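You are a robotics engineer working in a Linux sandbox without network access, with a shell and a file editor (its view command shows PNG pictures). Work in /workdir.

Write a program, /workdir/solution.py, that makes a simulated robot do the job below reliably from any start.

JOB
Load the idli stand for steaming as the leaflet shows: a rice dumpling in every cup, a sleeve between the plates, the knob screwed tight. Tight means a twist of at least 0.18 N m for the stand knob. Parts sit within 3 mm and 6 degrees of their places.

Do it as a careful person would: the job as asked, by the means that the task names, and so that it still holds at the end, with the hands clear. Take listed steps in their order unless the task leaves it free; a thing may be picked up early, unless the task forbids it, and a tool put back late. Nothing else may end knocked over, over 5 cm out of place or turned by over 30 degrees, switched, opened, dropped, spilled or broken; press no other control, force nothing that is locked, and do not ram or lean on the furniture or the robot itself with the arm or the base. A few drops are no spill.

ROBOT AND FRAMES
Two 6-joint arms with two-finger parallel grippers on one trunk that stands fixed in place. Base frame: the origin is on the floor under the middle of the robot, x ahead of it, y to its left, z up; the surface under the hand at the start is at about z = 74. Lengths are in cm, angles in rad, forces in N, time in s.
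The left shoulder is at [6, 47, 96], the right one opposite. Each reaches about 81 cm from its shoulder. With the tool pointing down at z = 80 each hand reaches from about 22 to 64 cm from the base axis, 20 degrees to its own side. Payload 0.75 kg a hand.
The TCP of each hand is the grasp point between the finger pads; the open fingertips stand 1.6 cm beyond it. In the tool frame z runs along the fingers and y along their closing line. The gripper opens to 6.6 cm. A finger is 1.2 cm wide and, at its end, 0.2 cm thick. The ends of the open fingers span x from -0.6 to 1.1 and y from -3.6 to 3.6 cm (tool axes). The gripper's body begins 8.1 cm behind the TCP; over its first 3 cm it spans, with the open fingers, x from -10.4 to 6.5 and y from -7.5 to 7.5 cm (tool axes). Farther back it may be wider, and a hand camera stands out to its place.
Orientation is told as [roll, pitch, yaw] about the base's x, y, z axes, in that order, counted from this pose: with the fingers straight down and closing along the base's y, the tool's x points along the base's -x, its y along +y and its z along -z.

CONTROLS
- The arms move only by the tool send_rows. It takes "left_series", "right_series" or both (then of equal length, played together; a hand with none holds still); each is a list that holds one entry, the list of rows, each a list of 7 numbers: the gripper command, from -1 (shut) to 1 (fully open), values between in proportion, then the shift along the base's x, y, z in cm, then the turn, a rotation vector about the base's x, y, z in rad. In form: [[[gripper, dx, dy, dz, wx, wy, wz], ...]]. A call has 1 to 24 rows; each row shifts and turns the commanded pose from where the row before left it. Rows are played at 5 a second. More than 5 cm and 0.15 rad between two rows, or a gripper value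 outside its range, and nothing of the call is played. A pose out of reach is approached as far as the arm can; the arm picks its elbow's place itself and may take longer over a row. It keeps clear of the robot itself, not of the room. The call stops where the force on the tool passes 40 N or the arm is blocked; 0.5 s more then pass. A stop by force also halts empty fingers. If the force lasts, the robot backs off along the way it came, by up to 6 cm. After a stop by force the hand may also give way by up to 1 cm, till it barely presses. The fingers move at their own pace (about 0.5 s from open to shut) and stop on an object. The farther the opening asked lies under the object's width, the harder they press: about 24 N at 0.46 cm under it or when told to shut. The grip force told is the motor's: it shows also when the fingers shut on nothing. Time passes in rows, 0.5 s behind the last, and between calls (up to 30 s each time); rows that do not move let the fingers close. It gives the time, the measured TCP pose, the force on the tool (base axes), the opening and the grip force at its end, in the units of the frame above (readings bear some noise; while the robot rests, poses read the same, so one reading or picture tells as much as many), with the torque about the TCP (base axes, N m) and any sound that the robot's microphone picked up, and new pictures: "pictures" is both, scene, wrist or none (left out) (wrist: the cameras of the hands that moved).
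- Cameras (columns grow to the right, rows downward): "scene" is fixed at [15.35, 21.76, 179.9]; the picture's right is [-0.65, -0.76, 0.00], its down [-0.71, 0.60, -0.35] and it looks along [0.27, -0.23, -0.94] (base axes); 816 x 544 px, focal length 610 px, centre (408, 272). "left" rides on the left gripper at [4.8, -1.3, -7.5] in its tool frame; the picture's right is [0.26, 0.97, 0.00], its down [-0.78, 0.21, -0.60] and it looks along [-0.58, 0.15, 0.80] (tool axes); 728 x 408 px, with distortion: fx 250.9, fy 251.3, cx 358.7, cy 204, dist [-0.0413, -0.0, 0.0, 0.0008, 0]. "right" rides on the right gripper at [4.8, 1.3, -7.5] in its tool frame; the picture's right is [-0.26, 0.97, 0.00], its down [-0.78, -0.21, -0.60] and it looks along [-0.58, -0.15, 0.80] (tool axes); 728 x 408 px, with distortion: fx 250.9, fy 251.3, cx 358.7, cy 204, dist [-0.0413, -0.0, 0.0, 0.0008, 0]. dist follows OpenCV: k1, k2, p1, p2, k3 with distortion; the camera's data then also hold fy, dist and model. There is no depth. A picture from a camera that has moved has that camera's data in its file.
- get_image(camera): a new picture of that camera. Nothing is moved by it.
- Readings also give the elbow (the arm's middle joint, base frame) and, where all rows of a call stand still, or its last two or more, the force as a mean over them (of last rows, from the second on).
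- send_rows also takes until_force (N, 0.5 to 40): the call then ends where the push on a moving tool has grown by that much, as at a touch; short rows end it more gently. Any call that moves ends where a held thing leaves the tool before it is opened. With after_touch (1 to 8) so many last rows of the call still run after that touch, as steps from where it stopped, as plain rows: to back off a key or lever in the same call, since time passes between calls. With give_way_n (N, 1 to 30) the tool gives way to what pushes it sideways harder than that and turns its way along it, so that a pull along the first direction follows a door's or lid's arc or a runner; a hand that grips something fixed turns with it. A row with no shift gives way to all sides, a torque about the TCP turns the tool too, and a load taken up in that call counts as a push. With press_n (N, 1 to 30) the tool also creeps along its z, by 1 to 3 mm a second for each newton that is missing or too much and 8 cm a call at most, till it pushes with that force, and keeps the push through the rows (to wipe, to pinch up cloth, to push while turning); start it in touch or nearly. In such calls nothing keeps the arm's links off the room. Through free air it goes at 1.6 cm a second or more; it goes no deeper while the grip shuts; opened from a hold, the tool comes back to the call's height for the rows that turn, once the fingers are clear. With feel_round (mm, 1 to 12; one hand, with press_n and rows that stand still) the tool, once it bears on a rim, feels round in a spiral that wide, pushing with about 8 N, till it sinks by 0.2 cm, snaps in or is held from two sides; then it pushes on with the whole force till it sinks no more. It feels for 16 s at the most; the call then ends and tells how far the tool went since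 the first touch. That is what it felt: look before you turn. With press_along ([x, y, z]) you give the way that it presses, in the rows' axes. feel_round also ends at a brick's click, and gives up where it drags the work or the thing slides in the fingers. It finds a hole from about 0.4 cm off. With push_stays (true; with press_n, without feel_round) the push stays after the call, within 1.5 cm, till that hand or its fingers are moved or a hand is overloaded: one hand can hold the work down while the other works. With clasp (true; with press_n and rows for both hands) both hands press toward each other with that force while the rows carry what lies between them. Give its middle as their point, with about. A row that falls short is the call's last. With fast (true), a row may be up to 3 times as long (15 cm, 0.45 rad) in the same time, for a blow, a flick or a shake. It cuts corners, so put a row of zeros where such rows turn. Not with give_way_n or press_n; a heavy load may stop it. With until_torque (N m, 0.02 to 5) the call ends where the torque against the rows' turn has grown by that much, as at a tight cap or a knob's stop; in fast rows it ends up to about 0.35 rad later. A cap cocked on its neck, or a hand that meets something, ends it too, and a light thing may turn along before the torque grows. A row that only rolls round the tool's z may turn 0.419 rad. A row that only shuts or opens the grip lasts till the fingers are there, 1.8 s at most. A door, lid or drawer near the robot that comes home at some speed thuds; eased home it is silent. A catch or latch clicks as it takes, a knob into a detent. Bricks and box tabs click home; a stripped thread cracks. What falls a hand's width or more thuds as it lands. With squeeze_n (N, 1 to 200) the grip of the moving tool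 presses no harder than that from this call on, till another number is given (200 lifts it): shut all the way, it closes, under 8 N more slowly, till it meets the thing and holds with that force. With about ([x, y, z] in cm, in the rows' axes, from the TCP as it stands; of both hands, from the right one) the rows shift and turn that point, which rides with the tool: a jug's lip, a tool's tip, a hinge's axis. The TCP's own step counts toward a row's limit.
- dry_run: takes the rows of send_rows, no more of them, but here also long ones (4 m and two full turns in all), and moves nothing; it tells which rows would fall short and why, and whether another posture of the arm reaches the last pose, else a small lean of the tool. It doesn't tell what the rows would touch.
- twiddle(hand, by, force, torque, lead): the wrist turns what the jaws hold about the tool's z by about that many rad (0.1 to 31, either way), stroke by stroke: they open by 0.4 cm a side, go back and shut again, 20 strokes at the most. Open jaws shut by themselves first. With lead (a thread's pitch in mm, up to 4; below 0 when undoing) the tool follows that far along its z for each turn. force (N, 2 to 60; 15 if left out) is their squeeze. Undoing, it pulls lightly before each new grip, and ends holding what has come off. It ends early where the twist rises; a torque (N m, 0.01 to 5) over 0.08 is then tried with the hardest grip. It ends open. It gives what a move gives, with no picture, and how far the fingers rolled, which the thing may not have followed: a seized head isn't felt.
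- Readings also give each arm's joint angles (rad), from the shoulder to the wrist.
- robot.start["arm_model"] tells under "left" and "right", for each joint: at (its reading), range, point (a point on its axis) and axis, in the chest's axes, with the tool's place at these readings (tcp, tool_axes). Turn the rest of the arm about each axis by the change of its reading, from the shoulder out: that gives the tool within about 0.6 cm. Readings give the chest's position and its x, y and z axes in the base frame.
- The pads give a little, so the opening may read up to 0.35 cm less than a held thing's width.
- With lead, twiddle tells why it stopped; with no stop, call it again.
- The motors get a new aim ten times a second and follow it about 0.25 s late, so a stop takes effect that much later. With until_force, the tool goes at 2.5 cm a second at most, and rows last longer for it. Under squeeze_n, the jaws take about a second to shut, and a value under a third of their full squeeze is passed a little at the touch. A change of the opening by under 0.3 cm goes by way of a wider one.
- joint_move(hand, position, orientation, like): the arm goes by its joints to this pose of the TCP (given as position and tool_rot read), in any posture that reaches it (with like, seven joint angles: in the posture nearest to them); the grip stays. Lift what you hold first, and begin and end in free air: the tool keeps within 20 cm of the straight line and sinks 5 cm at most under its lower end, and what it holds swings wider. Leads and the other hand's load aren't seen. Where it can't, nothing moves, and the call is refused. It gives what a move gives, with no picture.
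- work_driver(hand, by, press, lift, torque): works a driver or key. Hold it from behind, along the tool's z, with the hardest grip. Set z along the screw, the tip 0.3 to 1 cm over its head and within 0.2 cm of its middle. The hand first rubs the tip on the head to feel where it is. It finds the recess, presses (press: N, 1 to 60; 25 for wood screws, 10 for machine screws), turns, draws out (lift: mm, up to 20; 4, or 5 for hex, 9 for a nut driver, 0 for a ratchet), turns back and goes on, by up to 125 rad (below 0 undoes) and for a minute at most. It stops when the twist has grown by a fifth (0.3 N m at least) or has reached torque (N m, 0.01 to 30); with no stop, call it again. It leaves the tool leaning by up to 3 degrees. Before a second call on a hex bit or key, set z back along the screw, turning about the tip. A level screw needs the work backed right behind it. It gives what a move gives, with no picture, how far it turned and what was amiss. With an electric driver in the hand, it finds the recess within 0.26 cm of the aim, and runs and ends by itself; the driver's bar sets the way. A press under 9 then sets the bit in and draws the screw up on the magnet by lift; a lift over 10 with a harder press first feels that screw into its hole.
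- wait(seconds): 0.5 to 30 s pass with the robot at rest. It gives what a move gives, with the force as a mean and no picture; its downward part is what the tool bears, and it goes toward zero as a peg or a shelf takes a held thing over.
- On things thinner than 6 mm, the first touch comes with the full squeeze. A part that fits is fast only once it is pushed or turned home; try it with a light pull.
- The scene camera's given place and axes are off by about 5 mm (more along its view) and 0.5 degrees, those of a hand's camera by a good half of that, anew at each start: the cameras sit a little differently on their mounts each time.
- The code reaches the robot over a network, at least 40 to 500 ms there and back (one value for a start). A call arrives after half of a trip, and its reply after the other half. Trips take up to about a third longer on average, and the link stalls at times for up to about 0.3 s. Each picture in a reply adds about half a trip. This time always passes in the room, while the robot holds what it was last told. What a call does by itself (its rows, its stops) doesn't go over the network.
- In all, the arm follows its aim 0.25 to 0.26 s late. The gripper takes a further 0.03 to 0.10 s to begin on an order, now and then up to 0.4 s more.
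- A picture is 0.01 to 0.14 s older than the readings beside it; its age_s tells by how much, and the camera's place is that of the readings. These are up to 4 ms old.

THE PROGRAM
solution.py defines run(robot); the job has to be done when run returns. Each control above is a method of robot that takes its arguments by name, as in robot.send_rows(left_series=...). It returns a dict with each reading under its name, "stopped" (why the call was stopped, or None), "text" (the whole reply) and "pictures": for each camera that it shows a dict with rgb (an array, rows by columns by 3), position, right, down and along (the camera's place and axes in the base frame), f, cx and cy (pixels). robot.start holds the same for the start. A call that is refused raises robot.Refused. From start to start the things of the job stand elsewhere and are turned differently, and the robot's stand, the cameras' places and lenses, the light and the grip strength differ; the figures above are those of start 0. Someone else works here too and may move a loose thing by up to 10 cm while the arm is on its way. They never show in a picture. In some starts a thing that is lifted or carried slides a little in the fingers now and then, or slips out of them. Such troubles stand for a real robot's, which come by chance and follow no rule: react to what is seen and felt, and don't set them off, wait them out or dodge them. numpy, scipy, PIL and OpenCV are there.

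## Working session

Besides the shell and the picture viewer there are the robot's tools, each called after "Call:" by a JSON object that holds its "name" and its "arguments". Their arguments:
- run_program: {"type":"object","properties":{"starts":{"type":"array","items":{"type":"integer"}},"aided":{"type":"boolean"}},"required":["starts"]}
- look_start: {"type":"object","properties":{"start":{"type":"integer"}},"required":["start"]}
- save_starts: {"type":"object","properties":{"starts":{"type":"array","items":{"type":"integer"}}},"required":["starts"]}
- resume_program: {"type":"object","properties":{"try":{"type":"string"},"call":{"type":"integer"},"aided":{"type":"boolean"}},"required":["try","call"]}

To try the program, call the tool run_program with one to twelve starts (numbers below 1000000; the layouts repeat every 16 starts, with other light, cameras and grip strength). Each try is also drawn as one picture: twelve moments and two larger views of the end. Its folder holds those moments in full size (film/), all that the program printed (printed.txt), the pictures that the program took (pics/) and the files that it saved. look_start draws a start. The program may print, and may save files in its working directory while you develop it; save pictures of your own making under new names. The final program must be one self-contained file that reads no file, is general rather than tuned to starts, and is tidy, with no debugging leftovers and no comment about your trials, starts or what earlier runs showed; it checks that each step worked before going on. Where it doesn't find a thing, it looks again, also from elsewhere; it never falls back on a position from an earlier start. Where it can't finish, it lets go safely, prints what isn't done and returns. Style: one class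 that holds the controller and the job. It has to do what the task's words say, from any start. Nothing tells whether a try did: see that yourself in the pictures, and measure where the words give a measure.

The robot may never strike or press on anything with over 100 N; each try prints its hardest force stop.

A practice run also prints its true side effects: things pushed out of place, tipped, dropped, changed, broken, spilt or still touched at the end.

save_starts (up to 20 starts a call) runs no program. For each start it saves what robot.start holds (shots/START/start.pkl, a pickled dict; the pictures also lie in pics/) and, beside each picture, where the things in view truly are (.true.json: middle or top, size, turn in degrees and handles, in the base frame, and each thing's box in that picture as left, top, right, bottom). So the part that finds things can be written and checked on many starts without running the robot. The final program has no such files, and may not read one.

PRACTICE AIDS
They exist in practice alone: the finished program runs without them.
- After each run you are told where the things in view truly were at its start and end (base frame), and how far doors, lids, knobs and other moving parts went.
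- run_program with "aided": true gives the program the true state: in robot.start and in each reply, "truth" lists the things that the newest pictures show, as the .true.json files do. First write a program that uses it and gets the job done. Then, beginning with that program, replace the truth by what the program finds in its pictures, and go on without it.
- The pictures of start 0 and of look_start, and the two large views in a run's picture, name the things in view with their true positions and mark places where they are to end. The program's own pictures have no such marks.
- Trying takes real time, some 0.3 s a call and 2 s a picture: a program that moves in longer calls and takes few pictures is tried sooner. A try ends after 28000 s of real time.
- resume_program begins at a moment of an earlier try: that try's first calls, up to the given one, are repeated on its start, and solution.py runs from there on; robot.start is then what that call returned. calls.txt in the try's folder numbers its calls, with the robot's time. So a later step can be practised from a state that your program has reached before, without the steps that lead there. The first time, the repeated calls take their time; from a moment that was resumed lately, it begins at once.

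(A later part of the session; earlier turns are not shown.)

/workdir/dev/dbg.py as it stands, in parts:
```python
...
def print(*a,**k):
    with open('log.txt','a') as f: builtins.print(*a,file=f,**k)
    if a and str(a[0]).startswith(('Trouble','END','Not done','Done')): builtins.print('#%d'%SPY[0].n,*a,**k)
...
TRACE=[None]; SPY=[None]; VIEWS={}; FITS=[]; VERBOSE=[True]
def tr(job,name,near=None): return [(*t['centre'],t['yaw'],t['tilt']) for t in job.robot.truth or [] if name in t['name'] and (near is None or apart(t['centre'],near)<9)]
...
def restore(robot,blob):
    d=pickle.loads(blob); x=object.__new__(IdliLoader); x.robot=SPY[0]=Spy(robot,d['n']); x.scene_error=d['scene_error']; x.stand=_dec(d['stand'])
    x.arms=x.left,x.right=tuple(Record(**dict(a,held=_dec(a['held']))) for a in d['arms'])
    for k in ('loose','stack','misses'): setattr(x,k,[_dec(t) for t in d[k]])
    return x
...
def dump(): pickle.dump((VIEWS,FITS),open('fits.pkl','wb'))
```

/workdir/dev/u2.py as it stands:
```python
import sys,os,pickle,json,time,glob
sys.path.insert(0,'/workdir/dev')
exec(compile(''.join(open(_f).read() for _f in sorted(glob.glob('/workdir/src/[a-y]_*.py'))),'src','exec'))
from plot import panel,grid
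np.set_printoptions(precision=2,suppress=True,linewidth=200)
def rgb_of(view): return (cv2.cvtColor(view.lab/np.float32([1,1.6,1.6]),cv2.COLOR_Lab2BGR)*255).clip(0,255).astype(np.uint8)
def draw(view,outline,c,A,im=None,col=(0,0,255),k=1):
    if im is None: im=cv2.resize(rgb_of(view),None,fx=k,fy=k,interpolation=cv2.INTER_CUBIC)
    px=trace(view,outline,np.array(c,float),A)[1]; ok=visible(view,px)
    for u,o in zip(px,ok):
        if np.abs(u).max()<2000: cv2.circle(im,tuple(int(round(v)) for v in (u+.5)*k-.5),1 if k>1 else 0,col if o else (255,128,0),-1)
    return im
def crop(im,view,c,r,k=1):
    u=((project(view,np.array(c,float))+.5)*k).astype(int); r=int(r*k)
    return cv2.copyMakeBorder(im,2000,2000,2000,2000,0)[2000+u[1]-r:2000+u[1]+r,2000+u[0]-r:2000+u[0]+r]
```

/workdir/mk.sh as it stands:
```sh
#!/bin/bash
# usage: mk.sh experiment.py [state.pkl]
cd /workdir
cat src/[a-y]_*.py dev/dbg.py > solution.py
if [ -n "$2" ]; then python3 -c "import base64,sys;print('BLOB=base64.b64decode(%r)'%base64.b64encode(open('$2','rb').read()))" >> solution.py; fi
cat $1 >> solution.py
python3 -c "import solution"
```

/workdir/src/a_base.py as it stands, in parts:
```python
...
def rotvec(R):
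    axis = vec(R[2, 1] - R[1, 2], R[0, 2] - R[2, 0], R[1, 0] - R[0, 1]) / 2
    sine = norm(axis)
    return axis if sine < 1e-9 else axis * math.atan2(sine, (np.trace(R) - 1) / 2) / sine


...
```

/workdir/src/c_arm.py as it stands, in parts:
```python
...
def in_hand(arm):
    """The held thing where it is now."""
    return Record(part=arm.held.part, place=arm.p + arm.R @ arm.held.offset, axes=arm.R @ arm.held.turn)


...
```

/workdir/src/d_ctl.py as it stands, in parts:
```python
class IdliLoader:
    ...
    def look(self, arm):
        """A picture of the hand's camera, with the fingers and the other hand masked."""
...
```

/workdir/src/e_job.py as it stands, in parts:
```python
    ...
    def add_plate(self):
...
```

```bash
cd /workdir; cut -c1-230 runs/015_start3/log.txt | head -120
```

```text
== #27 t=54 bring the stand near
    #30 stand [54.94 15.21 74.  ] ('d', [-0.05, -0.18, -0.35], 'q 0.85 seen 0.40', [-0.1, 0.3, -0.0])
   took stand [54.89 15.03 73.65] yaw -73 tilt 48 w 0.75 [(54.5, 15.4, 84.8, -63.0, 0)]
    #53 stand [31. -2. 74.] ('d', [-0.01, -0.01, -0.32], 'q 0.85 seen 0.82', [0.1, 0.5, 0.0])
T [(30.8, -1.9, 82.2, -83.0, 0)] [] []
== #53 t=88 put on plate 1
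    #56 plate [48.95 52.33 74.9 ] ('d', [0.05, 0.11, 0.02], 'q 0.77 seen 0.73', [0.1, 0.3, 44.9])
   took plate [49.   52.44 74.93] yaw -83 tilt 40 w 2.12 [(48.2, 52.6, 79.0, 90.0, 0)]
    #63 plate [31.09 -1.9  93.23] ('d', [-0.04, -0.03, -0.01], 'q 0.84 seen 0.47', [-0.3, -0.1, 12.9])
    #67 plate [30.98 -2.07 92.03] ('d', [-0.03, -0.02, -0.07], 'q 0.70 seen 0.72', [-0.6, -0.9, 16.3])
    #67 rod [30.99 -2.01 90.3 ] ('d', [0.03, -0.07, 0.0], 'q 3.32 seen 0.00', [0.0, 0.0, 0.0])
    #70 plate [30.99 -2.07 92.05] ('d', [0.15, -0.03, -0.12], 'q 0.63 seen 0.72', [-0.4, -0.5, 15.3])
    #70 rod [30.99 -2.01 90.3 ] ('d', [0.17, 0.0, 0.0], 'q 3.63 seen 0.00', [0.0, 0.0, 0.0])
   misalignment [ 0.03 -0.    0.  ] true [array([0.1, 0.1])]
Trouble: the plate sticks on the rod.
    #96 plate [30.96 -0.93 75.8 ] None
    #98 plate [30.96 -0.93 75.8 ] None
    #101 plate [48.92 35.33 74.92] ('d', [0.04, 0.08, -0.04], 'q 0.80 seen 0.73', [0.1, 0.2, 61.9])
   took plate [48.96 35.41 74.88] yaw -65 tilt 40 w 2.11 [(48.3, 35.5, 79.5, 107.0, 0)]
    #111 plate [31.24 -1.02 92.79] ('d', [-0.05, -0.04, 0.05], 'q 0.80 seen 0.46', [-0.3, -0.3, 16.5])
    #114 plate [30.84 -0.86 92.15] ('d', [-0.03, 0.02, 0.01], 'q 0.62 seen 0.69', [-0.5, 0.1, 15.7])
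    #114 rod [30.96 -0.93 90.3 ] ('d', [0.01, -0.02, 0.0], 'q 3.54 seen 0.00', [0.0, 0.0, 0.0])
    #117 plate [30.88 -0.93 92.29] ('d', [0.09, -0.18, -0.07], 'q 0.65 seen 0.66', [-0.3, -0.4, 15.8])
    #117 rod [30.96 -0.93 90.3 ] ('d', [-0.02, -0.0, 0.0], 'q 3.35 seen 0.00', [0.0, 0.0, 0.0])
   misalignment [-0.02 -0.19  0.  ] true [array([0. , 0.1])]
    #132 plate [30.96 -0.93 75.8 ] ('d', [0.26, -0.63, -0.08], 'q 0.75 seen 0.71', [0.3, 0.3, 16.9])
T [(30.8, -1.4, 82.2, -88.0, 0)] [(30.9, -1.5, 77.4, 62.0, 0)] []
== #132 t=223 fill cup 1 of plate 1
    #136 dumpling [ 58.57 -23.06  74.87] ('d', [-0.09, -0.04, 0.11], 'q 0.98 seen 1.00', [-0.0, 0.0, -0.0])
   took dumpling [ 58.48 -23.1   74.97] yaw 24 tilt 12 w 3.56 [(51.6, -22.7, 76.6, -99.0, 0)]
    #143 dumpling [35.22 -0.02 79.32] ('d', [-0.02, -0.02, -0.07], 'q 0.79 seen 0.68', [0.2, 0.6, 124.1])
    #143 plate [30.96 -0.93 75.8 ] ('d', [0.27, -0.81, -0.23], 'q 0.77 seen 0.46', [0.1, 0.0, 17.1])
    #149 dumpling [35.26  0.39 76.05] ('d', [0.38, -0.69, -0.19], 'q 0.97 seen 1.00', [0.0, 0.0, 0.0])
T [(30.8, -1.4, 82.2, -88.0, 0)] [(30.9, -1.5, 77.4, 62.0, 0)] []
== #149 t=255 fill cup 2 of plate 1
    #152 dumpling [ 58.32 -10.26  74.88] ('d', [-0.12, -0.07, 0.03], 'q 0.97 seen 1.00', [-0.0, 0.0, -0.0])
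   took dumpling [ 58.2  -10.33  74.91] yaw 50 tilt 20 w 3.56 [(51.4, -9.9, 76.6, 161.0, 0), (57.5, -3.7, 76.6, 131.0, 0), (57.9, -10.1, 79.4, -178.0, 0)]
  #158 send_rows stopped in row 14 (right hand): the held thing left the tool; the commanded pose is now the measured one ['heard: thud', 'stopped in row 14 (right hand): the held thing left the tool; the commanded pose is now the
Trouble: the right arm was stopped.
    #169 dumpling [29.64  3.37 76.05] None
    #171 dumpling [29.64  3.37 76.05] None
    #174 dumpling [ 58.12 -16.67  74.91] ('d', [-0.05, -0.03, 0.06], 'q 0.95 seen 1.00', [-0.0, 0.0, -0.0])
   took dumpling [ 58.07 -16.7   74.97] yaw 30 tilt 12 w 3.61 [(51.2, -16.3, 76.6, -149.0, 0), (51.6, -22.7, 76.6, -99.0, 0), (55.5, -9.1, 76.7, -169.0, 47)]
    #181 dumpling [29.48  3.46 79.75] ('d', [0.02, 0.04, -0.07], 'q 0.89 seen 0.70', [0.4, 0.2, -55.1])
    #181 plate [30.96 -0.93 75.8 ] ('d', [0.42, -0.8, -0.38], 'q 0.68 seen 0.44', [-0.0, -0.1, 17.7])
    #186 dumpling [29.59  3.36 76.05] None
    #188 dumpling [29.59  3.36 76.05] ('d', [0.43, -0.82, -0.0], 'q 0.86 seen 1.00', [0.0, 0.0, -0.0])
T [(30.8, -1.4, 82.2, -88.0, 0)] [(30.9, -1.5, 77.4, 62.0, 0)] []
== #188 t=318 fill cup 3 of plate 1
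    #191 dumpling [57.92 -3.88 74.86] ('d', [-0.12, -0.07, 0.07], 'q 0.96 seen 1.00', [-0.0, -0.0, -0.0])
   took dumpling [57.79 -3.95 74.94] yaw 40 tilt 28 w 3.61 [(51.0, -3.5, 76.6, 111.0, 0), (51.4, -9.9, 76.6, 161.0, 0), (57.5, -3.7, 79.6, 131.0, 1), (55.5, -9.1, 76.7, -169.0, 47)]
    #200 dumpling [26.53 -2.19 79.91] ('d', [-0.04, -0.01, -0.07], 'q 0.90 seen 0.65', [-0.0, 0.0, 25.2])
    #200 plate [30.96 -0.93 75.8 ] ('d', [0.29, -0.81, -0.16], 'q 0.79 seen 0.54', [-0.3, -0.1, 17.1])
    #205 dumpling [26.66 -2.26 76.05] ('d', [0.47, -0.89, -0.01], 'q 0.84 seen 1.00', [0.0, 0.0, 0.0])
    #207 dumpling [26.66 -2.26 76.05] ('d', [0.37, -0.79, 0.06], 'q 0.84 seen 1.00', [0.0, 0.0, -0.0])
T [(30.8, -1.4, 82.2, -88.0, 0)] [(30.9, -1.4, 77.4, 67.0, 0)] []
== #207 t=350 fill cup 4 of plate 1
    #210 dumpling [55.94 -9.34 74.91] ('d', [-0.05, -0.02, 0.15], 'q 0.76 seen 1.00', [0.0, -0.0, 0.0])
   took dumpling [55.88 -9.36 75.06] yaw 22 tilt 28 w 3.56 [(51.0, -3.5, 76.6, 111.0, 0), (51.4, -9.9, 76.6, 161.0, 0), (51.2, -16.3, 76.6, -149.0, 0), (55.7, -9.1, 79.4, -168.0, 44)]
    #218 dumpling [32.37 -5.26 79.58] ('d', [-0.04, 0.31, -0.13], 'q 0.68 seen 0.65', [-0.2, -0.0, 85.5])
    #218 plate [30.96 -0.93 75.8 ] ('d', [0.34, -0.79, -0.2], 'q 0.83 seen 0.48', [-0.4, -0.1, 21.6])
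    #222 dumpling [32.62 -5.12 76.05] ('d', [0.29, -0.62, -0.06], 'q 0.87 seen 1.00', [0.0, 0.0, 0.0])
T [(30.8, -1.4, 82.2, -88.0, 0)] [(30.9, -1.4, 77.4, 67.0, 0)] []
== #222 t=374 put on sleeve 1
    #229 sleeve [ 66.15 -11.49  74.76] ('d', [-0.01, -0.04, -0.01], 'q 0.87 seen 1.00', [-0.0, -0.2, 0.0])
   took sleeve [ 66.14 -11.53  74.75] yaw 31 tilt 42 w 1.97 [(65.6, -4.4, 75.8, 91.0, 0), (65.6, -11.5, 78.4, 93.0, 0)]
    #238 sleeve [30.99 -0.82 92.17] ('d', [0.02, -0.13, -0.01], 'q 0.75 seen 0.45', [-0.4, -0.4, 75.8])
    #238 sleeve [31.01 -0.95 92.16] ('d', [0.0, -0.01, 0.0], 'q 0.75 seen 0.45', [-0.4, -0.4, 75.8])
    #238 rod [30.96 -0.93 90.3 ] ('d', [0.17, 0.02, 0.0], 'q 2.45 seen 0.00', [0.0, 0.0, 0.0])
    #240 sleeve [30.98 -0.96 92.2 ] None
    #243 sleeve [30.97 -0.92 92.28] None
    #246 sleeve [30.97 -0.91 92.33] None
    #249 sleeve [30.98 -0.92 92.36] None
    #252 sleeve [30.98 -0.91 92.39] None
Trouble: the rod's end is not to be seen from two sides.
    #271 sleeve [30.96 -0.93 79.  ] None
    #273 sleeve [30.96 -0.93 79.  ] None
    #276 sleeve [ 30. -22.  74.] ('d', [0.26, 0.16, -0.07], 'q 0.76 seen 1.00', [0.1, 0.1, -0.0])
   took sleeve [ 30.26 -21.84  73.93] yaw 136 tilt 42 w 1.98 [(29.9, -21.5, 77.8, -159.0, 1)]
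    #285 sleeve [30.96 -0.81 91.98] ('d', [-0.05, 0.07, -0.02], 'q 0.74 seen 0.43', [0.1, -0.2, -29.3])
    #285 sleeve [30.91 -0.74 91.96] ('d', [0.0, 0.0, -0.0], 'q 0.74 seen 0.43', [0.1, -0.2, -29.3])
    #285 rod [30.96 -0.93 90.3 ] ('d', [0.15, 0.02, 0.0], 'q 2.26 seen 0.00', [0.0, 0.0, 0.0])
    #287 sleeve [30.87 -0.79 91.99] None
    #290 sleeve [30.84 -0.77 91.98] None
    #293 sleeve [30.82 -0.77 92.01] None
    #296 sleeve [30.81 -0.79 92.09] None
    #299 sleeve [30.8  -0.79 92.12] None
Trouble: the rod's end is not to be seen from two sides.
    #318 sleeve [30.96 -0.93 79.  ] None
    #320 sleeve [30.96 -0.93 79.  ] None
    #323 sleeve [ 30. -22.  74.] ('d', [0.33, 0.28, -0.08], 'q 0.74 seen 1.00', [0.1, 0.1, 0.0])
   took sleeve [ 30.33 -21.72  73.92] yaw 136 tilt 42 w 1.94 [(30.1, -21.3, 77.9, -158.0, 0)]
    #330 sleeve [31.03 -0.9  92.09] ('d', [-0.03, 0.08, -0.07], 'q 0.80 seen 0.41', [-0.3, -0.3, -30.2])
    #330 sleeve [31.   -0.82 92.02] ('d', [-0.0, 0.01, -0.0], 'q 0.80 seen 0.41', [-0.4, -0.3, -30.2])
    #330 rod [30.96 -0.93 90.3 ] ('d', [0.17, 0.02, 0.0], 'q 2.31 seen 0.00', [0.0, 0.0, 0.0])
    #332 sleeve [30.93 -0.84 92.04] None
    #335 sleeve [30.98 -0.81 92.12] None
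    #338 sleeve [30.99 -0.75 92.17] None
    #341 sleeve [30.99 -0.74 92.2 ] None
    #344 sleeve [30.99 -0.73 92.22] None
Trouble: the rod's end is not to be seen from two sides.
  #350 send_rows stopped in row 18 (right hand): the held thing left the tool; the commanded pose is now the measured one ['heard: thud', 'stopped in row 18 (right hand): the held thing left the tool; the commanded pose is now the
Trouble: the right arm was stopped.
    #362 sleeve [30.96 -0.93 79.  ] None
    #364 sleeve [30.96 -0.93 79.  ] None
    #367 sleeve [66.03 -4.4  74.74] ('d', [-0.04, -0.1, 0.0], 'q 0.81 seen 1.00', [0.0, -0.1, -0.0])
   took sleeve [66.   -4.5  74.74] yaw 35 tilt 51 w 2.04 [(65.3, -4.3, 78.3, 92.0, 0)]
    #377 sleeve [30.93 -0.88 92.11] ('d', [-0.0, -0.05, -0.0], 'q 0.80 seen 0.41', [0.2, 0.1, 71.3])
    #377 sleeve [30.93 -0.93 92.11] ('d', [0.0, -0.01, 0.0], 'q 0.80 seen 0.41', [0.2, 0.1, 71.3])
    #377 rod [30.96 -0.93 90.3 ] ('d', [0.17, 0.02, 0.0], 'q 1.72 seen 0.00', [0.0, 0.0, 0.0])
    #379 sleeve [30.88 -0.98 92.16] None
    #382 sleeve [30.9  -0.96 92.19] ('d', [-0.78, 0.2, -0.05], 'q 0.63 seen 0.34', [0.2, 0.0, 71.5])
    #382 rod [30.96 -0.93 90.3 ] ('d', [0.3, -0.02, 0.0], 'q 2.94 seen 0.00', [0.0, 0.0, 0.0])
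    #385 sleeve [30.91 -0.96 92.23] None
    #388 sleeve [30.88 -0.96 92.26] None
    #391 sleeve [30.88 -0.95 92.28] None
Trouble: the rod's end is not to be seen from two sides.
END ['run', 'accomplish'] RuntimeError('it failed again and again')
```

```bash
cd /workdir && ls -la --time-style=full-iso runs/015_start3/*.pkl runs/015_start1/*.pkl | awk '{print $7,$9}' | sort | head -40; sed -n 68,80p runs/015_start3/calls.txt | cut -c1-300; python3 dev/show.py 015_start3 238,240,243,246,249,382 2.5 270
```

```text
17:15:00.363804450 runs/015_start3/state_27.pkl
17:15:00.933154187 runs/015_start1/state_26.pkl
17:15:36.032737583 runs/015_start3/state_53.pkl
17:15:37.600321814 runs/015_start1/state_50.pkl
17:17:05.288464863 runs/015_start1/state_83.pkl
17:17:51.814939832 runs/015_start1/state_103.pkl
17:18:31.345102466 runs/015_start1/state_122.pkl
17:18:50.480507102 runs/015_start3/state_132.pkl
17:19:03.288091733 runs/015_start1/state_136.pkl
17:19:23.090133487 runs/015_start3/state_149.pkl
17:19:32.203557065 runs/015_start1/state_149.pkl
17:20:28.095822842 runs/015_start3/state_188.pkl
17:21:02.312166596 runs/015_start3/state_207.pkl
17:21:25.341304267 runs/015_start3/state_222.pkl
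17:24:58.309377964 runs/015_start1/state_279.pkl
17:26:19.747541233 runs/015_start1/state_309.pkl
17:26:51.794749695 runs/015_start1/state_323.pkl
17:27:19.538326829 runs/015_start1/state_338.pkl
17:28:03.320154346 runs/015_start3/fits.pkl
17:28:10.820740489 runs/015_start1/state_367.pkl
17:28:36.517651629 runs/015_start1/state_382.pkl
17:36:18.014265356 runs/015_start1/state_563.pkl
17:46:02.040199845 runs/015_start1/fits.pkl
68 119.5 s send_rows
69 121.6 s send_rows
70 121.7 s get_image
71 123.1 s send_rows
72 123.9 s send_rows
73 124.7 s send_rows
74 125.4 s send_rows
75 128.0 s send_rows
76 129.6 s send_rows
77 130.9 s send_rows
78 132.0 s wait
79 133.3 s send_rows
80 138.3 s send_rows
```

View /workdir/dev/a.png

```text
read_image /workdir/dev/a.png failed: ret.returncode=1, ret.stderr=b'convert: the picture is 1350x8100 pixels; each side may be at most 4096\n'
```

```bash
cd /workdir && python3 dev/show.py 015_start3 238,240,243,246,249,382 4 65
```

```text
(no output)
```

View /workdir/dev/a.png

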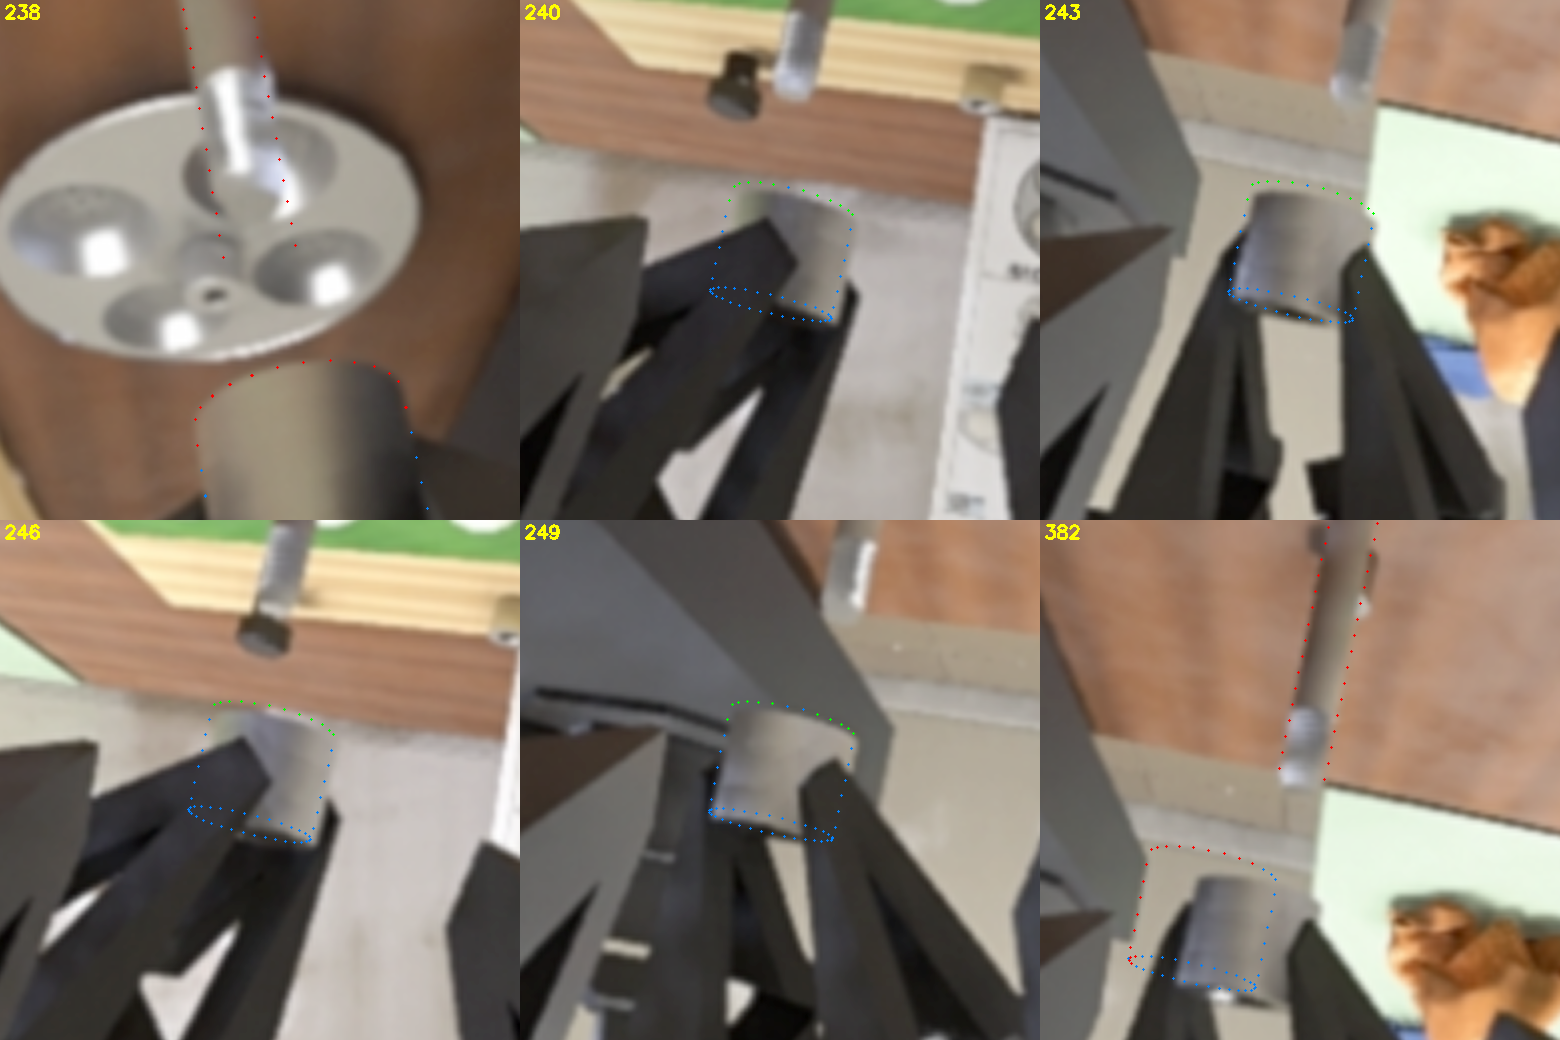

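```bash
cd /workdir && cat > dev/e9.py <<'E'
def run(robot):
    x=restore(robot,BLOB); L,R=x.arms; VERBOSE[0]=2
    try:
        lo=x.misalignment
        def mis(arm):
            r=lo(arm); TRACE[0]=('left',['plate','stand']); return r
        x.misalignment=mis
        x.robot.tt
        f=x.follow
        def follow(arm,*a,**k):
            f(arm,*a,**k)
            if TRACE[0]: print('      model',arm.held and in_hand(arm).place,np.degrees(rotvec(in_hand(arm).axes)) if arm.held else '',tr(x,'stand'))
        x.follow=follow
        x.add_plate()
    except Exception as e: print('END',[f.name for f in traceback.extract_tb(e.__traceback__)],repr(e))
    x.look(R); dump()
E
./mk.sh dev/e9.py runs/015_start3/state_53.pkl; grep -v "dumpling" runs/015_start1/log.txt | cut -c1-200 | head -75
```

```text
== #26 t=56 bring the stand near
    #29 stand [54.3  16.26 74.  ] ('d', [0.11, -0.04, -0.32], 'q 0.84 seen 0.50', [0.1, 0.1, 0.0])
   took stand [54.41 16.22 73.68] yaw -72 tilt 48 w 0.75 [(54.3, 16.7, 84.6, -86.0, 0)]
    #50 stand [31. -2. 74.] ('d', [-0.07, -0.21, -0.5], 'q 0.88 seen 0.82', [0.1, 0.2, -0.0])
T [(30.8, -1.8, 82.2, -107.0, 0)] [] []
== #50 t=91 put on plate 1
    #53 plate [48.91 52.26 74.65] ('d', [-0.07, 0.0, 0.27], 'q 0.75 seen 0.75', [0.1, 0.1, 44.6])
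   took plate [48.84 52.26 74.92] yaw -83 tilt 40 w 2.13 [(48.3, 52.4, 79.2, 90.0, 0)]
    #60 plate [30.99 -2.21 93.15] ('d', [0.04, -0.08, -0.01], 'q 0.81 seen 0.52', [-0.5, -0.5, 15.9])
    #63 plate [30.9  -2.29 92.08] ('d', [0.09, 0.52, 0.22], 'q 0.65 seen 0.62', [-0.5, 0.7, 14.8])
    #63 rod [30.93 -2.21 90.3 ] ('d', [-0.13, 0.32, 0.0], 'q 2.98 seen 0.00', [0.0, 0.0, 0.0])
    #66 plate [30.97 -2.29 92.11] ('d', [-0.27, 0.4, 0.25], 'q 0.75 seen 0.67', [-0.4, -0.1, 15.9])
    #66 rod [30.93 -2.21 90.3 ] ('d', [-0.15, -0.01, 0.0], 'q 3.77 seen 0.00', [0.0, 0.0, 0.0])
   misalignment [ 0.07 -0.01  0.  ] true [array([0. , 0.1])]
    #83 plate [30.93 -2.21 75.8 ] ('d', [0.09, -0.13, -0.33], 'q 0.78 seen 0.75', [0.2, 0.1, 15.3])
T [(30.9, -2.1, 82.2, -107.0, 0)] [(30.9, -2.1, 77.4, 61.0, 0)] []
== #83 t=148 fill cup 1 of plate 1
    #96 plate [30.93 -2.21 75.8 ] ('d', [-0.02, 0.05, 0.02], 'q 0.73 seen 0.39', [0.1, 0.4, 15.1])
T [(30.9, -2.1, 82.2, -107.0, 0)] [(30.8, -2.1, 77.4, 56.0, 0)] []
== #103 t=185 fill cup 2 of plate 1
    #117 plate [30.93 -2.21 75.8 ] ('d', [-0.1, 0.26, -0.15], 'q 0.62 seen 0.47', [0.0, 0.2, 11.5])
T [(30.9, -2.1, 82.2, -107.0, 0)] [(30.8, -2.1, 77.4, 59.0, 0)] []
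== #122 t=218 fill cup 3 of plate 1
    #132 plate [30.93 -2.21 75.8 ] ('d', [-0.18, 0.08, -0.02], 'q 0.75 seen 0.48', [0.2, 0.2, 13.9])
T [(30.9, -2.1, 82.2, -107.0, 0)] [(30.9, -2.1, 77.4, 60.0, 0)] []
== #136 t=246 fill cup 4 of plate 1
    #145 plate [30.93 -2.21 75.8 ] ('d', [-0.16, 0.05, -0.0], 'q 0.86 seen 0.32', [0.1, 0.1, 14.0])
T [(30.9, -2.1, 82.2, -107.0, 0)] [(30.9, -2.1, 77.4, 60.0, 0)] []
== #149 t=271 put on sleeve 1
    #156 sleeve [ 64.66 -10.11  74.67] ('d', [-0.07, -0.11, 0.02], 'q 0.87 seen 1.00', [-0.1, -0.0, -0.0])
   took sleeve [ 64.59 -10.21  74.69] yaw 32 tilt 42 w 2.07 [(63.1, -3.8, 75.8, -91.0, 0), (64.7, -9.6, 78.7, 88.0, 0)]
    #166 sleeve [30.85 -2.26 92.19] ('d', [-0.01, -0.05, 0.09], 'q 0.84 seen 0.41', [-0.1, 0.2, 73.3])
    #166 sleeve [30.85 -2.31 92.28] ('d', [-0.0, -0.0, 0.0], 'q 0.84 seen 0.41', [-0.2, 0.2, 73.3])
    #166 rod [30.93 -2.21 90.3 ] ('d', [-0.05, -0.01, 0.0], 'q 2.66 seen 0.00', [0.0, 0.0, 0.0])
    #168 sleeve [30.87 -2.28 92.36] None
    #171 sleeve [30.86 -2.25 92.41] None
    #174 sleeve [30.88 -2.24 92.43] None
    #177 sleeve [30.88 -2.22 92.47] None
    #180 sleeve [30.86 -2.22 92.47] ('d', [-0.27, 0.65, -0.13], 'q 0.51 seen 0.45', [-0.0, -0.1, 73.4])
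    #180 rod [30.93 -2.21 90.3 ] ('d', [-0.04, -0.25, 0.0], 'q 3.40 seen 0.00', [0.0, 0.0, 0.0])
   misalignment [ 0.14 -0.86  0.  ] true [array([0.1, 0.1])]
    #184 sleeve [30.91 -3.09 92.12] ('d', [-0.43, 0.09, -0.01], 'q 0.50 seen 0.55', [-1.1, -0.1, 73.9])
    #184 sleeve [30.49 -3.   92.11] ('d', [0.0, 0.01, -0.0], 'q 0.51 seen 0.55', [-1.2, -0.1, 73.9])
    #184 rod [30.93 -2.21 90.3 ] ('d', [-0.07, -0.01, 0.0], 'q 2.63 seen 0.00', [0.0, 0.0, 0.0])
    #186 sleeve [30.55 -3.01 92.12] None
    #189 sleeve [30.58 -3.04 92.15] None
    #192 sleeve [30.6  -3.04 92.2 ] None
    #195 sleeve [30.57 -3.02 92.23] None
    #198 sleeve [30.59 -3.02 92.25] ('d', [-0.34, 0.5, -0.55], 'q 0.69 seen 0.39', [-1.0, -0.2, 73.7])
    #198 rod [30.93 -2.21 90.3 ] ('d', [-0.04, -0.25, 0.0], 'q 3.48 seen 0.00', [0.0, 0.0, 0.0])
   misalignment [0.44 0.1  0.  ] true [array([-0.1,  1. ])]
    #202 sleeve [30.94 -2.83 91.97] ('d', [0.0, 0.02, -0.01], 'q 0.59 seen 0.54', [-1.5, -0.2, 73.6])
    #202 sleeve [30.94 -2.81 91.96] ('d', [-0.0, 0.0, -0.0], 'q 0.59 seen 0.54', [-1.5, -0.3, 73.6])
    #202 rod [30.93 -2.21 90.3 ] ('d', [-0.07, -0.01, 0.0], 'q 2.78 seen 0.00', [0.0, 0.0, 0.0])
    #204 sleeve [31.03 -2.83 92.  ] None
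    #207 sleeve [31.04 -2.8  92.05] None
    #210 sleeve [31.06 -2.82 92.13] None
    #213 sleeve [31.06 -2.83 92.17] None
    #216 sleeve [31.05 -2.84 92.18] ('d', [-0.43, 0.14, -0.52], 'q 0.73 seen 0.32', [-1.3, -0.4, 73.5])
    #216 rod [30.93 -2.21 90.3 ] ('d', [-0.04, -0.25, 0.0], 'q 3.47 seen 0.00', [0.0, 0.0, 0.0])
   misalignment [-0.04  0.28  0.  ] true [array([-0.5,  0.8])]
    #220 sleeve [30.98 -2.49 92.03] ('d', [-0.01, 0.02, -0.01], 'q 0.62 seen 0.54', [-1.6, -0.6, 73.9])
    #220 sleeve [30.97 -2.47 92.02] ('d', [-0.0, 0.0, -0.0], 'q 0.59 seen 0.55', [-1.6, -0.7, 73.9])
    #220 rod [30.93 -2.21 90.3 ] ('d', [0.0, 0.0, 0.0], 'q 2.72 seen 0.00', [0.0, 0.0, 0.0])
    #222 sleeve [31.   -2.47 92.06] None
    #225 sleeve [31.01 -2.48 92.12] None
    #228 sleeve [31.01 -2.48 92.16] None
    #231 sleeve [31.02 -2.49 92.19] None
    #234 sleeve [31.05 -2.49 92.25] None
Trouble: the rod's end is not to be seen from two sides.
    #253 sleeve [30.93 -2.21 79.  ] None
    #255 sleeve [30.93 -2.21 79.  ] None
    #258 sleeve [ 30. -22.  74.] ('d', [0.53, 0.34, -0.06], 'q 0.80 seen 1.00', [0.2, 0.1, 0.0])
   took sleeve [ 30.53 -21.66  73.94] yaw 136 tilt 42 w 1.94 [(30.6, -21.6, 77.9, -156.0, 0)]
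    #265 sleeve [30.86 -2.23 91.92] ('d', [-0.02, 0.01, 0.02], 'q 0.84 seen 0.41', [0.1, -0.2, -30.2])
```

Call:
{"name": "resume_program", "arguments": {"try": "015_start3", "call": 53, "aided": true}}

```text
start 3: the program ran to its end; ended at 139 s after 30 calls; force stops 0; side effects: none; picture: runs/016_start3/film.png
truly, at the start (base frame, cm): idli stand middle [54.5, 15.3, 82.2], turned -64.0 degrees; idli plate middle [48.5, 52.5, 76.5], turned 90.0 degrees; rice dumpling middle [44.5, -3.4, 76.6], turned 91.0 degrees; rice dumpling middle [44.9, -9.8, 76.6], turned 141.0 degrees; rice dumpling middle [44.7, -16.2, 76.6], turned -169.0 degrees; rice dumpling middle [45.1, -22.6, 76.6], turned -119.0 degrees; spacer sleeve middle [65.6, -4.4, 75.8], turned 91.0 degrees; idli plate middle [48.5, 35.5, 76.5], turned 107.0 degrees; rice dumpling middle [51.0, -3.5, 76.6], turned 111.0 degrees; rice dumpling middle [51.4, -9.9, 76.6], turned 161.0 degrees; rice dumpling middle [51.2, -16.3, 76.6], turned -149.0 degrees; rice dumpling middle [51.6, -22.7, 76.6], turned -99.0 degrees; spacer sleeve middle [65.7, -11.4, 75.8], turned 91.0 degrees; idli plate middle [62.7, 44.0, 76.5], turned 124.0 degrees; rice dumpling middle [57.5, -3.7, 76.6], turned 131.0 degrees; rice dumpling middle [57.9, -10.1, 76.6], turned -179.0 degrees
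truly, at the end (base frame, cm): idli stand middle [30.9, -2.5, 82.2], turned -84.0 degrees; idli plate middle [31.0, -2.6, 77.4], turned 58.0 degrees; rice dumpling middle [44.5, -3.4, 76.6], turned 91.0 degrees; rice dumpling middle [44.9, -9.8, 76.6], turned 141.0 degrees; rice dumpling middle [44.7, -16.2, 76.6], turned -169.0 degrees; rice dumpling middle [45.1, -22.6, 76.6], turned -119.0 degrees; spacer sleeve middle [65.6, -4.4, 75.8], turned 91.0 degrees; idli plate middle [48.5, 35.5, 76.5], turned 107.0 degrees; rice dumpling middle [51.0, -3.5, 76.6], turned 111.0 degrees; rice dumpling middle [51.4, -9.9, 76.6], turned 161.0 degrees; rice dumpling middle [51.2, -16.3, 76.6], turned -149.0 degrees; rice dumpling middle [51.6, -22.7, 76.6], turned -99.0 degrees; spacer sleeve middle [65.7, -11.4, 75.8], turned 91.0 degrees; idli plate middle [62.7, 44.0, 76.5], turned 124.0 degrees; rice dumpling middle [57.5, -3.7, 76.6], turned 131.0 degrees; rice dumpling middle [57.9, -10.1, 76.6], turned -179.0 degrees
```

```bash
cd /workdir; cut -c1-260 runs/016_start3/log.txt; sed -n 75,200p <(grep -v "dumpling" runs/015_start1/log.txt) | grep -v "sleeve\| rod \[" | cut -c1-200 | head -70
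```

```text
    #56 plate [48.95 52.33 74.9 ] ('d', [0.03, 0.12, 0.02], 'q 0.77 seen 0.73', [0.1, 0.3, 44.9])
    #58 move l [48.93 52.8  78.55] err [-0.03 -0.08  0.11] [-0.   0.2  0.1] F [0.7, 1.2, -0.8] w 4.36
   took plate [48.98 52.45 74.92] yaw -83 tilt 40 w 2.11 [(48.5, 52.7, 79.2, 90.0, 0)]
    #63 plate [31.01 -1.86 92.98] ('d', [-0.03, -0.03, -0.0], 'q 0.83 seen 0.47', [-0.2, -0.1, 12.5])
    #64 move l [31.1  -1.72 95.85] err [ 0.12 -0.12 -0.04] [ 0.1 -0.1  0. ] F [0.0, 1.0, -2.0] w 2.09
    #66 plate [31.07 -2.12 92.11] ('d', [-0.03, 0.01, -0.05], 'q 0.70 seen 0.73', [-0.4, -0.7, 16.2])
    #66 rod [30.99 -2.01 90.3 ] ('d', [0.03, -0.07, 0.0], 'q 3.36 seen 0.00', [0.0, 0.0, 0.0])
    #69 plate [31.05 -2.13 92.19] ('d', [0.12, -0.09, -0.07], 'q 0.64 seen 0.71', [-0.2, -0.3, 15.4])
    #69 rod [30.99 -2.01 90.3 ] ('d', [0.15, 0.0, 0.0], 'q 3.71 seen 0.00', [0.0, 0.0, 0.0])
   misalignment [-0.02  0.02  0.  ] true [array([0.1, 0.1])]
      #70 t=122.8 [30.83, -1.63, 94.54] w 2.09 33.7 F [0.9, -0.9, -0.6] [(30.8, -1.9, 82.2, -83.0, 0), (30.7, -2.1, 92.4, 61.0, 0)]
      model [31.04 -2.21 90.75] [ 0.05  0.24 16.03] [(30.8, -1.9, 82.2, -83.0, 0)]
    #70 move l [31.14 -1.82 94.55] err [ 0.03 -0.1  -0.05] [0.  0.2 0.1] F [0.9, -0.9, -0.6] w 2.09
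      #71 t=125.2 [30.77, -1.5, 92.42] w 2.08 33.0 F [-0.3, 0.2, -0.9] [(30.8, -1.9, 82.2, -84.0, 0), (30.7, -1.9, 90.3, 59.0, 3)]
      model [30.99 -2.04 88.61] [ 0.28  0.26 15.95] [(30.8, -1.9, 82.2, -84.0, 0)]
    #71 move l [31.14 -1.82 92.45] err [-0.02  0.05 -0.09] [ 0.2  0.3 -0. ] F [-0.3, 0.2, -0.9] w 2.08
      #72 t=126.7 [30.82, -1.51, 89.8] w 2.08 33.1 F [1.5, 0.3, 1.6] [(30.8, -1.9, 82.2, -84.0, 0), (30.8, -1.9, 87.6, 59.0, 3)]
      model [31.07 -2.04 85.97] [-0.02  0.04 16.06] [(30.8, -1.9, 82.2, -84.0, 0)]
    #72 move l [31.14 -1.82 89.41] err [0.04 0.07 0.31] [-0.   0.   0.1] F [1.5, 0.3, 1.6] w 2.08
      #73 t=128.4 [30.8, -1.59, 86.44] w 2.07 33.0 F [1.1, 0.6, 0.7] [(30.8, -1.9, 82.2, -84.0, 0), (30.8, -1.9, 84.3, 59.0, 3)]
      model [31.07 -2.08 82.58] [-0.02 -0.02 15.77] [(30.8, -1.9, 82.2, -84.0, 0)]
    #73 move l [31.14 -1.82 86.46] err [ 0.04  0.03 -0.12] [-0.  -0.  -0.2] F [1.1, 0.6, 0.7] w 2.07
      #74 t=130.0 [30.78, -1.63, 83.61] w 2.07 32.9 F [1.2, 0.2, 0.0] [(30.8, -1.9, 82.2, -84.0, 0), (30.8, -1.9, 81.4, 59.0, 3)]
      model [31.06 -2.07 79.73] [ 0.2  -0.09 15.75] [(30.8, -1.9, 82.2, -84.0, 0)]
    #74 move l [31.14 -1.82 83.5 ] err [ 0.02  0.02 -0.02] [ 0.2 -0.1 -0.2] F [1.2, 0.2, 0.0] w 2.07
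      #75 t=131.5 [30.79, -1.71, 80.6] w 2.07 32.6 F [1.2, 0.8, -0.1] [(30.8, -2.0, 82.2, -84.0, 0), (30.8, -2.0, 78.4, 59.0, 3)]
      model [31.07 -2.1  76.69] [ 0.35 -0.06 15.79] [(30.8, -2.0, 82.2, -84.0, 0)]
    #75 move l [31.14 -1.82 80.55] err [ 0.04 -0.02 -0.11] [ 0.4 -0.  -0.2] F [1.2, 0.8, -0.1] w 2.07
      #76 t=132.3 [30.75, -1.69, 80.18] w 2.07 33.2 F [1.0, -1.2, 0.2] [(30.7, -2.0, 82.2, -84.0, 0), (30.7, -2.0, 77.9, 59.0, 3)]
      model [31.01 -2.09 76.26] [ 0.1   0.27 16.05] [(30.7, -2.0, 82.2, -84.0, 0)]
    #76 move l [31.14 -1.82 80.05] err [ 0.    0.01 -0.04] [0.1 0.3 0.1] F [1.0, -1.2, 0.2] w 2.07
      #77 t=133.1 [30.74, -1.76, 79.8] w 2.07 32.7 F [1.3, 1.2, -0.1] [(30.7, -2.0, 82.2, -84.0, 0), (30.8, -2.0, 77.6, 59.0, 2)]
      model [31.02 -2.18 75.88] [-0.39  0.08 15.98] [(30.7, -2.0, 82.2, -84.0, 0)]
    #77 move l [31.14 -1.82 79.55] err [-0.01 -0.04  0.08] [-0.4  0.   0. ] F [1.3, 1.2, -0.1] w 2.07
      #78 t=133.8 [30.81, -1.87, 79.66] w 2.07 33.0 F [-1.9, 4.9, 4.1] [(30.8, -2.1, 82.2, -84.0, 0), (30.8, -2.1, 77.4, 59.0, 2)]
      model [31.09 -2.29 75.74] [-0.49  0.13 16.09] [(30.8, -2.1, 82.2, -84.0, 0)]
    #78 move l [31.14 -1.82 79.05] err [ 0.06 -0.15  0.44] [-0.5  0.1  0.1] F [-1.9, 4.9, 4.1] w 2.07
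      #79 t=134.8 [30.91, -2.12, 79.65] w 2.07 32.7 F [-1.3, 5.4, 6.5] [(30.9, -2.3, 82.2, -84.0, 0), (30.9, -2.4, 77.4, 58.0, 1)]
      model [31.21 -2.58 75.73] [-1.26 -0.06 16.03] [(30.9, -2.3, 82.2, -84.0, 0)]
    #79 move l [31.14 -1.82 78.55] err [ 0.17 -0.39  0.92] [-1.2 -0.2  0.1] F [-1.3, 5.4, 6.5] w 2.07
      #80 t=136.2 [30.92, -2.25, 79.66] w 2.07 32.9 F [1.6, -0.5, -1.2] [(30.9, -2.5, 82.2, -84.0, 0), (30.9, -2.6, 77.5, 58.0, 1)]
      model [31.23 -2.73 75.74] [-1.62 -0.16 15.85] [(30.9, -2.5, 82.2, -84.0, 0)]
      #81 t=137.1 [30.93, -2.2, 79.57] w 3.65 0.0 F [0.2, -1.6, -0.5] [(30.9, -2.5, 82.2, -84.0, 0), (31.0, -2.6, 77.4, 58.0, 0)]
      #82 t=138.8 [31.73, 0.63, 82.72] w 3.65 0.1 F [2.6, -3.1, -2.1] [(30.9, -2.5, 82.2, -84.0, 0), (31.0, -2.6, 77.4, 58.0, 0)]
      model None  [(30.9, -2.5, 82.2, -84.0, 0)]
   misalignment [ 0.09 -0.22  0.  ] true [array([0.1, 0.2])]
T [(30.9, -2.4, 82.2, -107.0, 0)] [(30.9, -2.5, 77.4, 60.0, 0)] [(31.0, -2.4, 79.9, 174.0, 0)]
== #279 t=543 put on plate 2
    #284 plate [48.71 35.21 74.86] ('d', [0.09, 0.04, -0.02], 'q 0.76 seen 0.78', [0.1, 0.1, 61.7])
   took plate [48.8  35.26 74.84] yaw -105 tilt 40 w 1.99 [(48.5, 35.6, 79.2, 98.0, 0)]
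    #291 plate [30.87 -2.09 93.19] None
    #294 plate [30.98 -2.21 92.09] ('d', [-0.16, 0.38, 0.17], 'q 0.83 seen 0.58', [-0.6, -0.2, 49.5])
    #297 plate [30.98 -2.27 92.12] ('d', [-0.21, 0.38, 0.21], 'q 0.70 seen 0.67', [-0.7, -0.5, 49.9])
   misalignment [ 0.12 -0.62  0.  ] true [array([ 0.1, -0.6])]
    #309 plate [30.93 -2.21 80.8 ] ('d', [0.26, -0.64, -0.34], 'q 0.77 seen 0.77', [0.3, -0.1, 49.5])
T [(31.0, -2.6, 82.2, -107.0, 0)] [(31.0, -2.6, 77.4, 60.0, 0), (31.0, -2.6, 82.4, 95.0, 0)] [(31.0, -2.6, 79.9, 174.0, 0)]
== #309 t=601 fill cup 1 of plate 2
    #319 plate [30.93 -2.21 80.8 ] ('d', [0.02, -0.37, -0.04], 'q 0.75 seen 0.42', [0.2, 0.2, 49.4])
T [(31.0, -2.6, 82.2, -107.0, 0)] [(31.0, -2.6, 77.4, 60.0, 0), (31.0, -2.6, 82.4, 95.0, 0)] [(31.0, -2.6, 79.9, 174.0, 0)]
== #323 t=630 fill cup 2 of plate 2
    #334 plate [30.93 -2.21 80.8 ] ('d', [0.08, -0.43, 0.01], 'q 0.69 seen 0.36', [0.3, 0.2, 49.3])
T [(31.0, -2.6, 82.2, -107.0, 0)] [(31.0, -2.6, 77.4, 60.0, 0), (31.0, -2.6, 82.4, 95.0, 0)] [(31.0, -2.6, 79.9, 174.0, 0)]
== #338 t=656 fill cup 3 of plate 2
    #363 plate [30.93 -2.21 80.8 ] ('d', [0.0, -0.41, 0.01], 'q 0.85 seen 0.39', [0.0, 0.1, 49.3])
T [(31.0, -2.6, 82.2, -107.0, 0), (64.3, -18.2, 76.5, 88.0, 0)] [(31.0, -2.6, 77.4, 60.0, 0), (31.0, -2.6, 82.4, 95.0, 0)] []
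== #367 t=706 fill cup 4 of plate 2
    #376 plate [30.93 -2.21 80.8 ] ('d', [0.04, -0.5, 0.01], 'q 0.75 seen 0.32', [0.2, 0.1, 49.3])
T [(31.0, -2.6, 82.2, -107.0, 0), (64.3, -18.2, 76.5, 88.0, 0)] [(31.0, -2.6, 77.4, 60.0, 0), (31.0, -2.6, 82.4, 95.0, 0)] []
Trouble: the rod's end is not to be seen from two sides.
Trouble: the rod's end is not to be seen from two sides.
Trouble: the rod's end is not to be seen from two sides.
Trouble: the rod's end is not to be seen from two sides.
T [(31.0, -2.6, 82.2, -107.0, 0), (64.3, -18.2, 76.5, 88.0, 0)] [(31.0, -2.6, 77.4, 60.0, 0), (31.0, -2.6, 82.4, 95.0, 0)] []
== #563 t=1106 put on plate 3
    #567 plate [63.01 43.63 74.73] ('d', [-0.07, 0.02, 0.09], 'q 0.79 seen 0.75', [0.1, -0.1, 78.6])
   took plate [62.93 43.65 74.82] yaw -43 tilt 40 w 2.02 [(62.7, 44.3, 79.1, 116.0, 0), (55.5, 44.0, 74.4, -90.0, 0)]
    #574 plate [30.72 -2.04 92.91] ('d', [0.05, -0.02, -0.02], 'q 0.54 seen 0.53', [-0.1, -0.1, 9.4])
    #577 plate [30.94 -2.17 92.07] ('d', [-0.21, 0.42, 0.24], 'q 0.80 seen 0.57', [0.0, -0.1, 0.9])
    #580 plate [30.94 -2.19 92.1 ] ('d', [-0.23, 0.58, 0.25], 'q 0.60 seen 0.57', [-0.5, -0.4, 2.7])
   misalignment [ 0.2 -0.9  0. ] true [array([ 0.3, -0.8])]
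Trouble: the plate finds nothing to rest on.
    #608 plate [30.93 -2.21 85.8 ] None
    #610 plate [30.93 -2.21 85.8 ] None
    #614 plate [29.93 21.92 74.36] ('d', [0.27, -0.11, -0.47], 'q 0.79 seen 0.79', [0.3, 0.1, 66.9])
   took plate [30.2  21.81 73.9 ] yaw -136 tilt 40 w 2.0 [(30.0, 22.0, 78.7, 22.0, 0)]
    #620 plate [30.77 -2.23 93.12] ('d', [0.03, -0.04, -0.05], 'q 0.82 seen 0.52', [-0.4, 0.4, 99.1])
    #623 plate [31.05 -2.35 92.15] ('d', [-0.22, 0.42, 0.23], 'q 0.81 seen 0.51', [-0.6, 0.3, 99.4])
    #626 plate [31.05 -2.35 92.16] ('d', [-0.36, 0.63, 0.21], 'q 0.64 seen 0.56', [-0.5, -0.2, 100.2])
   misalignment [-0.05 -0.03  0.  ] true [array([-0.1, -0.1])]
Trouble: the plate finds nothing to rest on.
    #654 plate [30.93 -2.21 85.8 ] None
    #656 plate [30.93 -2.21 85.8 ] None
    #688 plate [57.96 53.2  75.3 ] None
Trouble: the plate is not where it was.
    #698 plate [30.93 -2.21 85.8 ] None
    #700 plate [30.93 -2.21 85.8 ] None
    #733 plate [58.79 57.13 74.67] None
Trouble: the plate is not where it was.
    #743 plate [30.93 -2.21 85.8 ] None
    #745 plate [30.93 -2.21 85.8 ] None
    #778 plate [58.82 57.07 74.67] None
Trouble: the plate is not where it was.
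END ['run', 'accomplish'] RuntimeError('it failed again and again')
```

```bash
cd /workdir && python3 dev/show.py 015_start1 53,60,284,291,567,574 1.1
```

```text
(no output)
```

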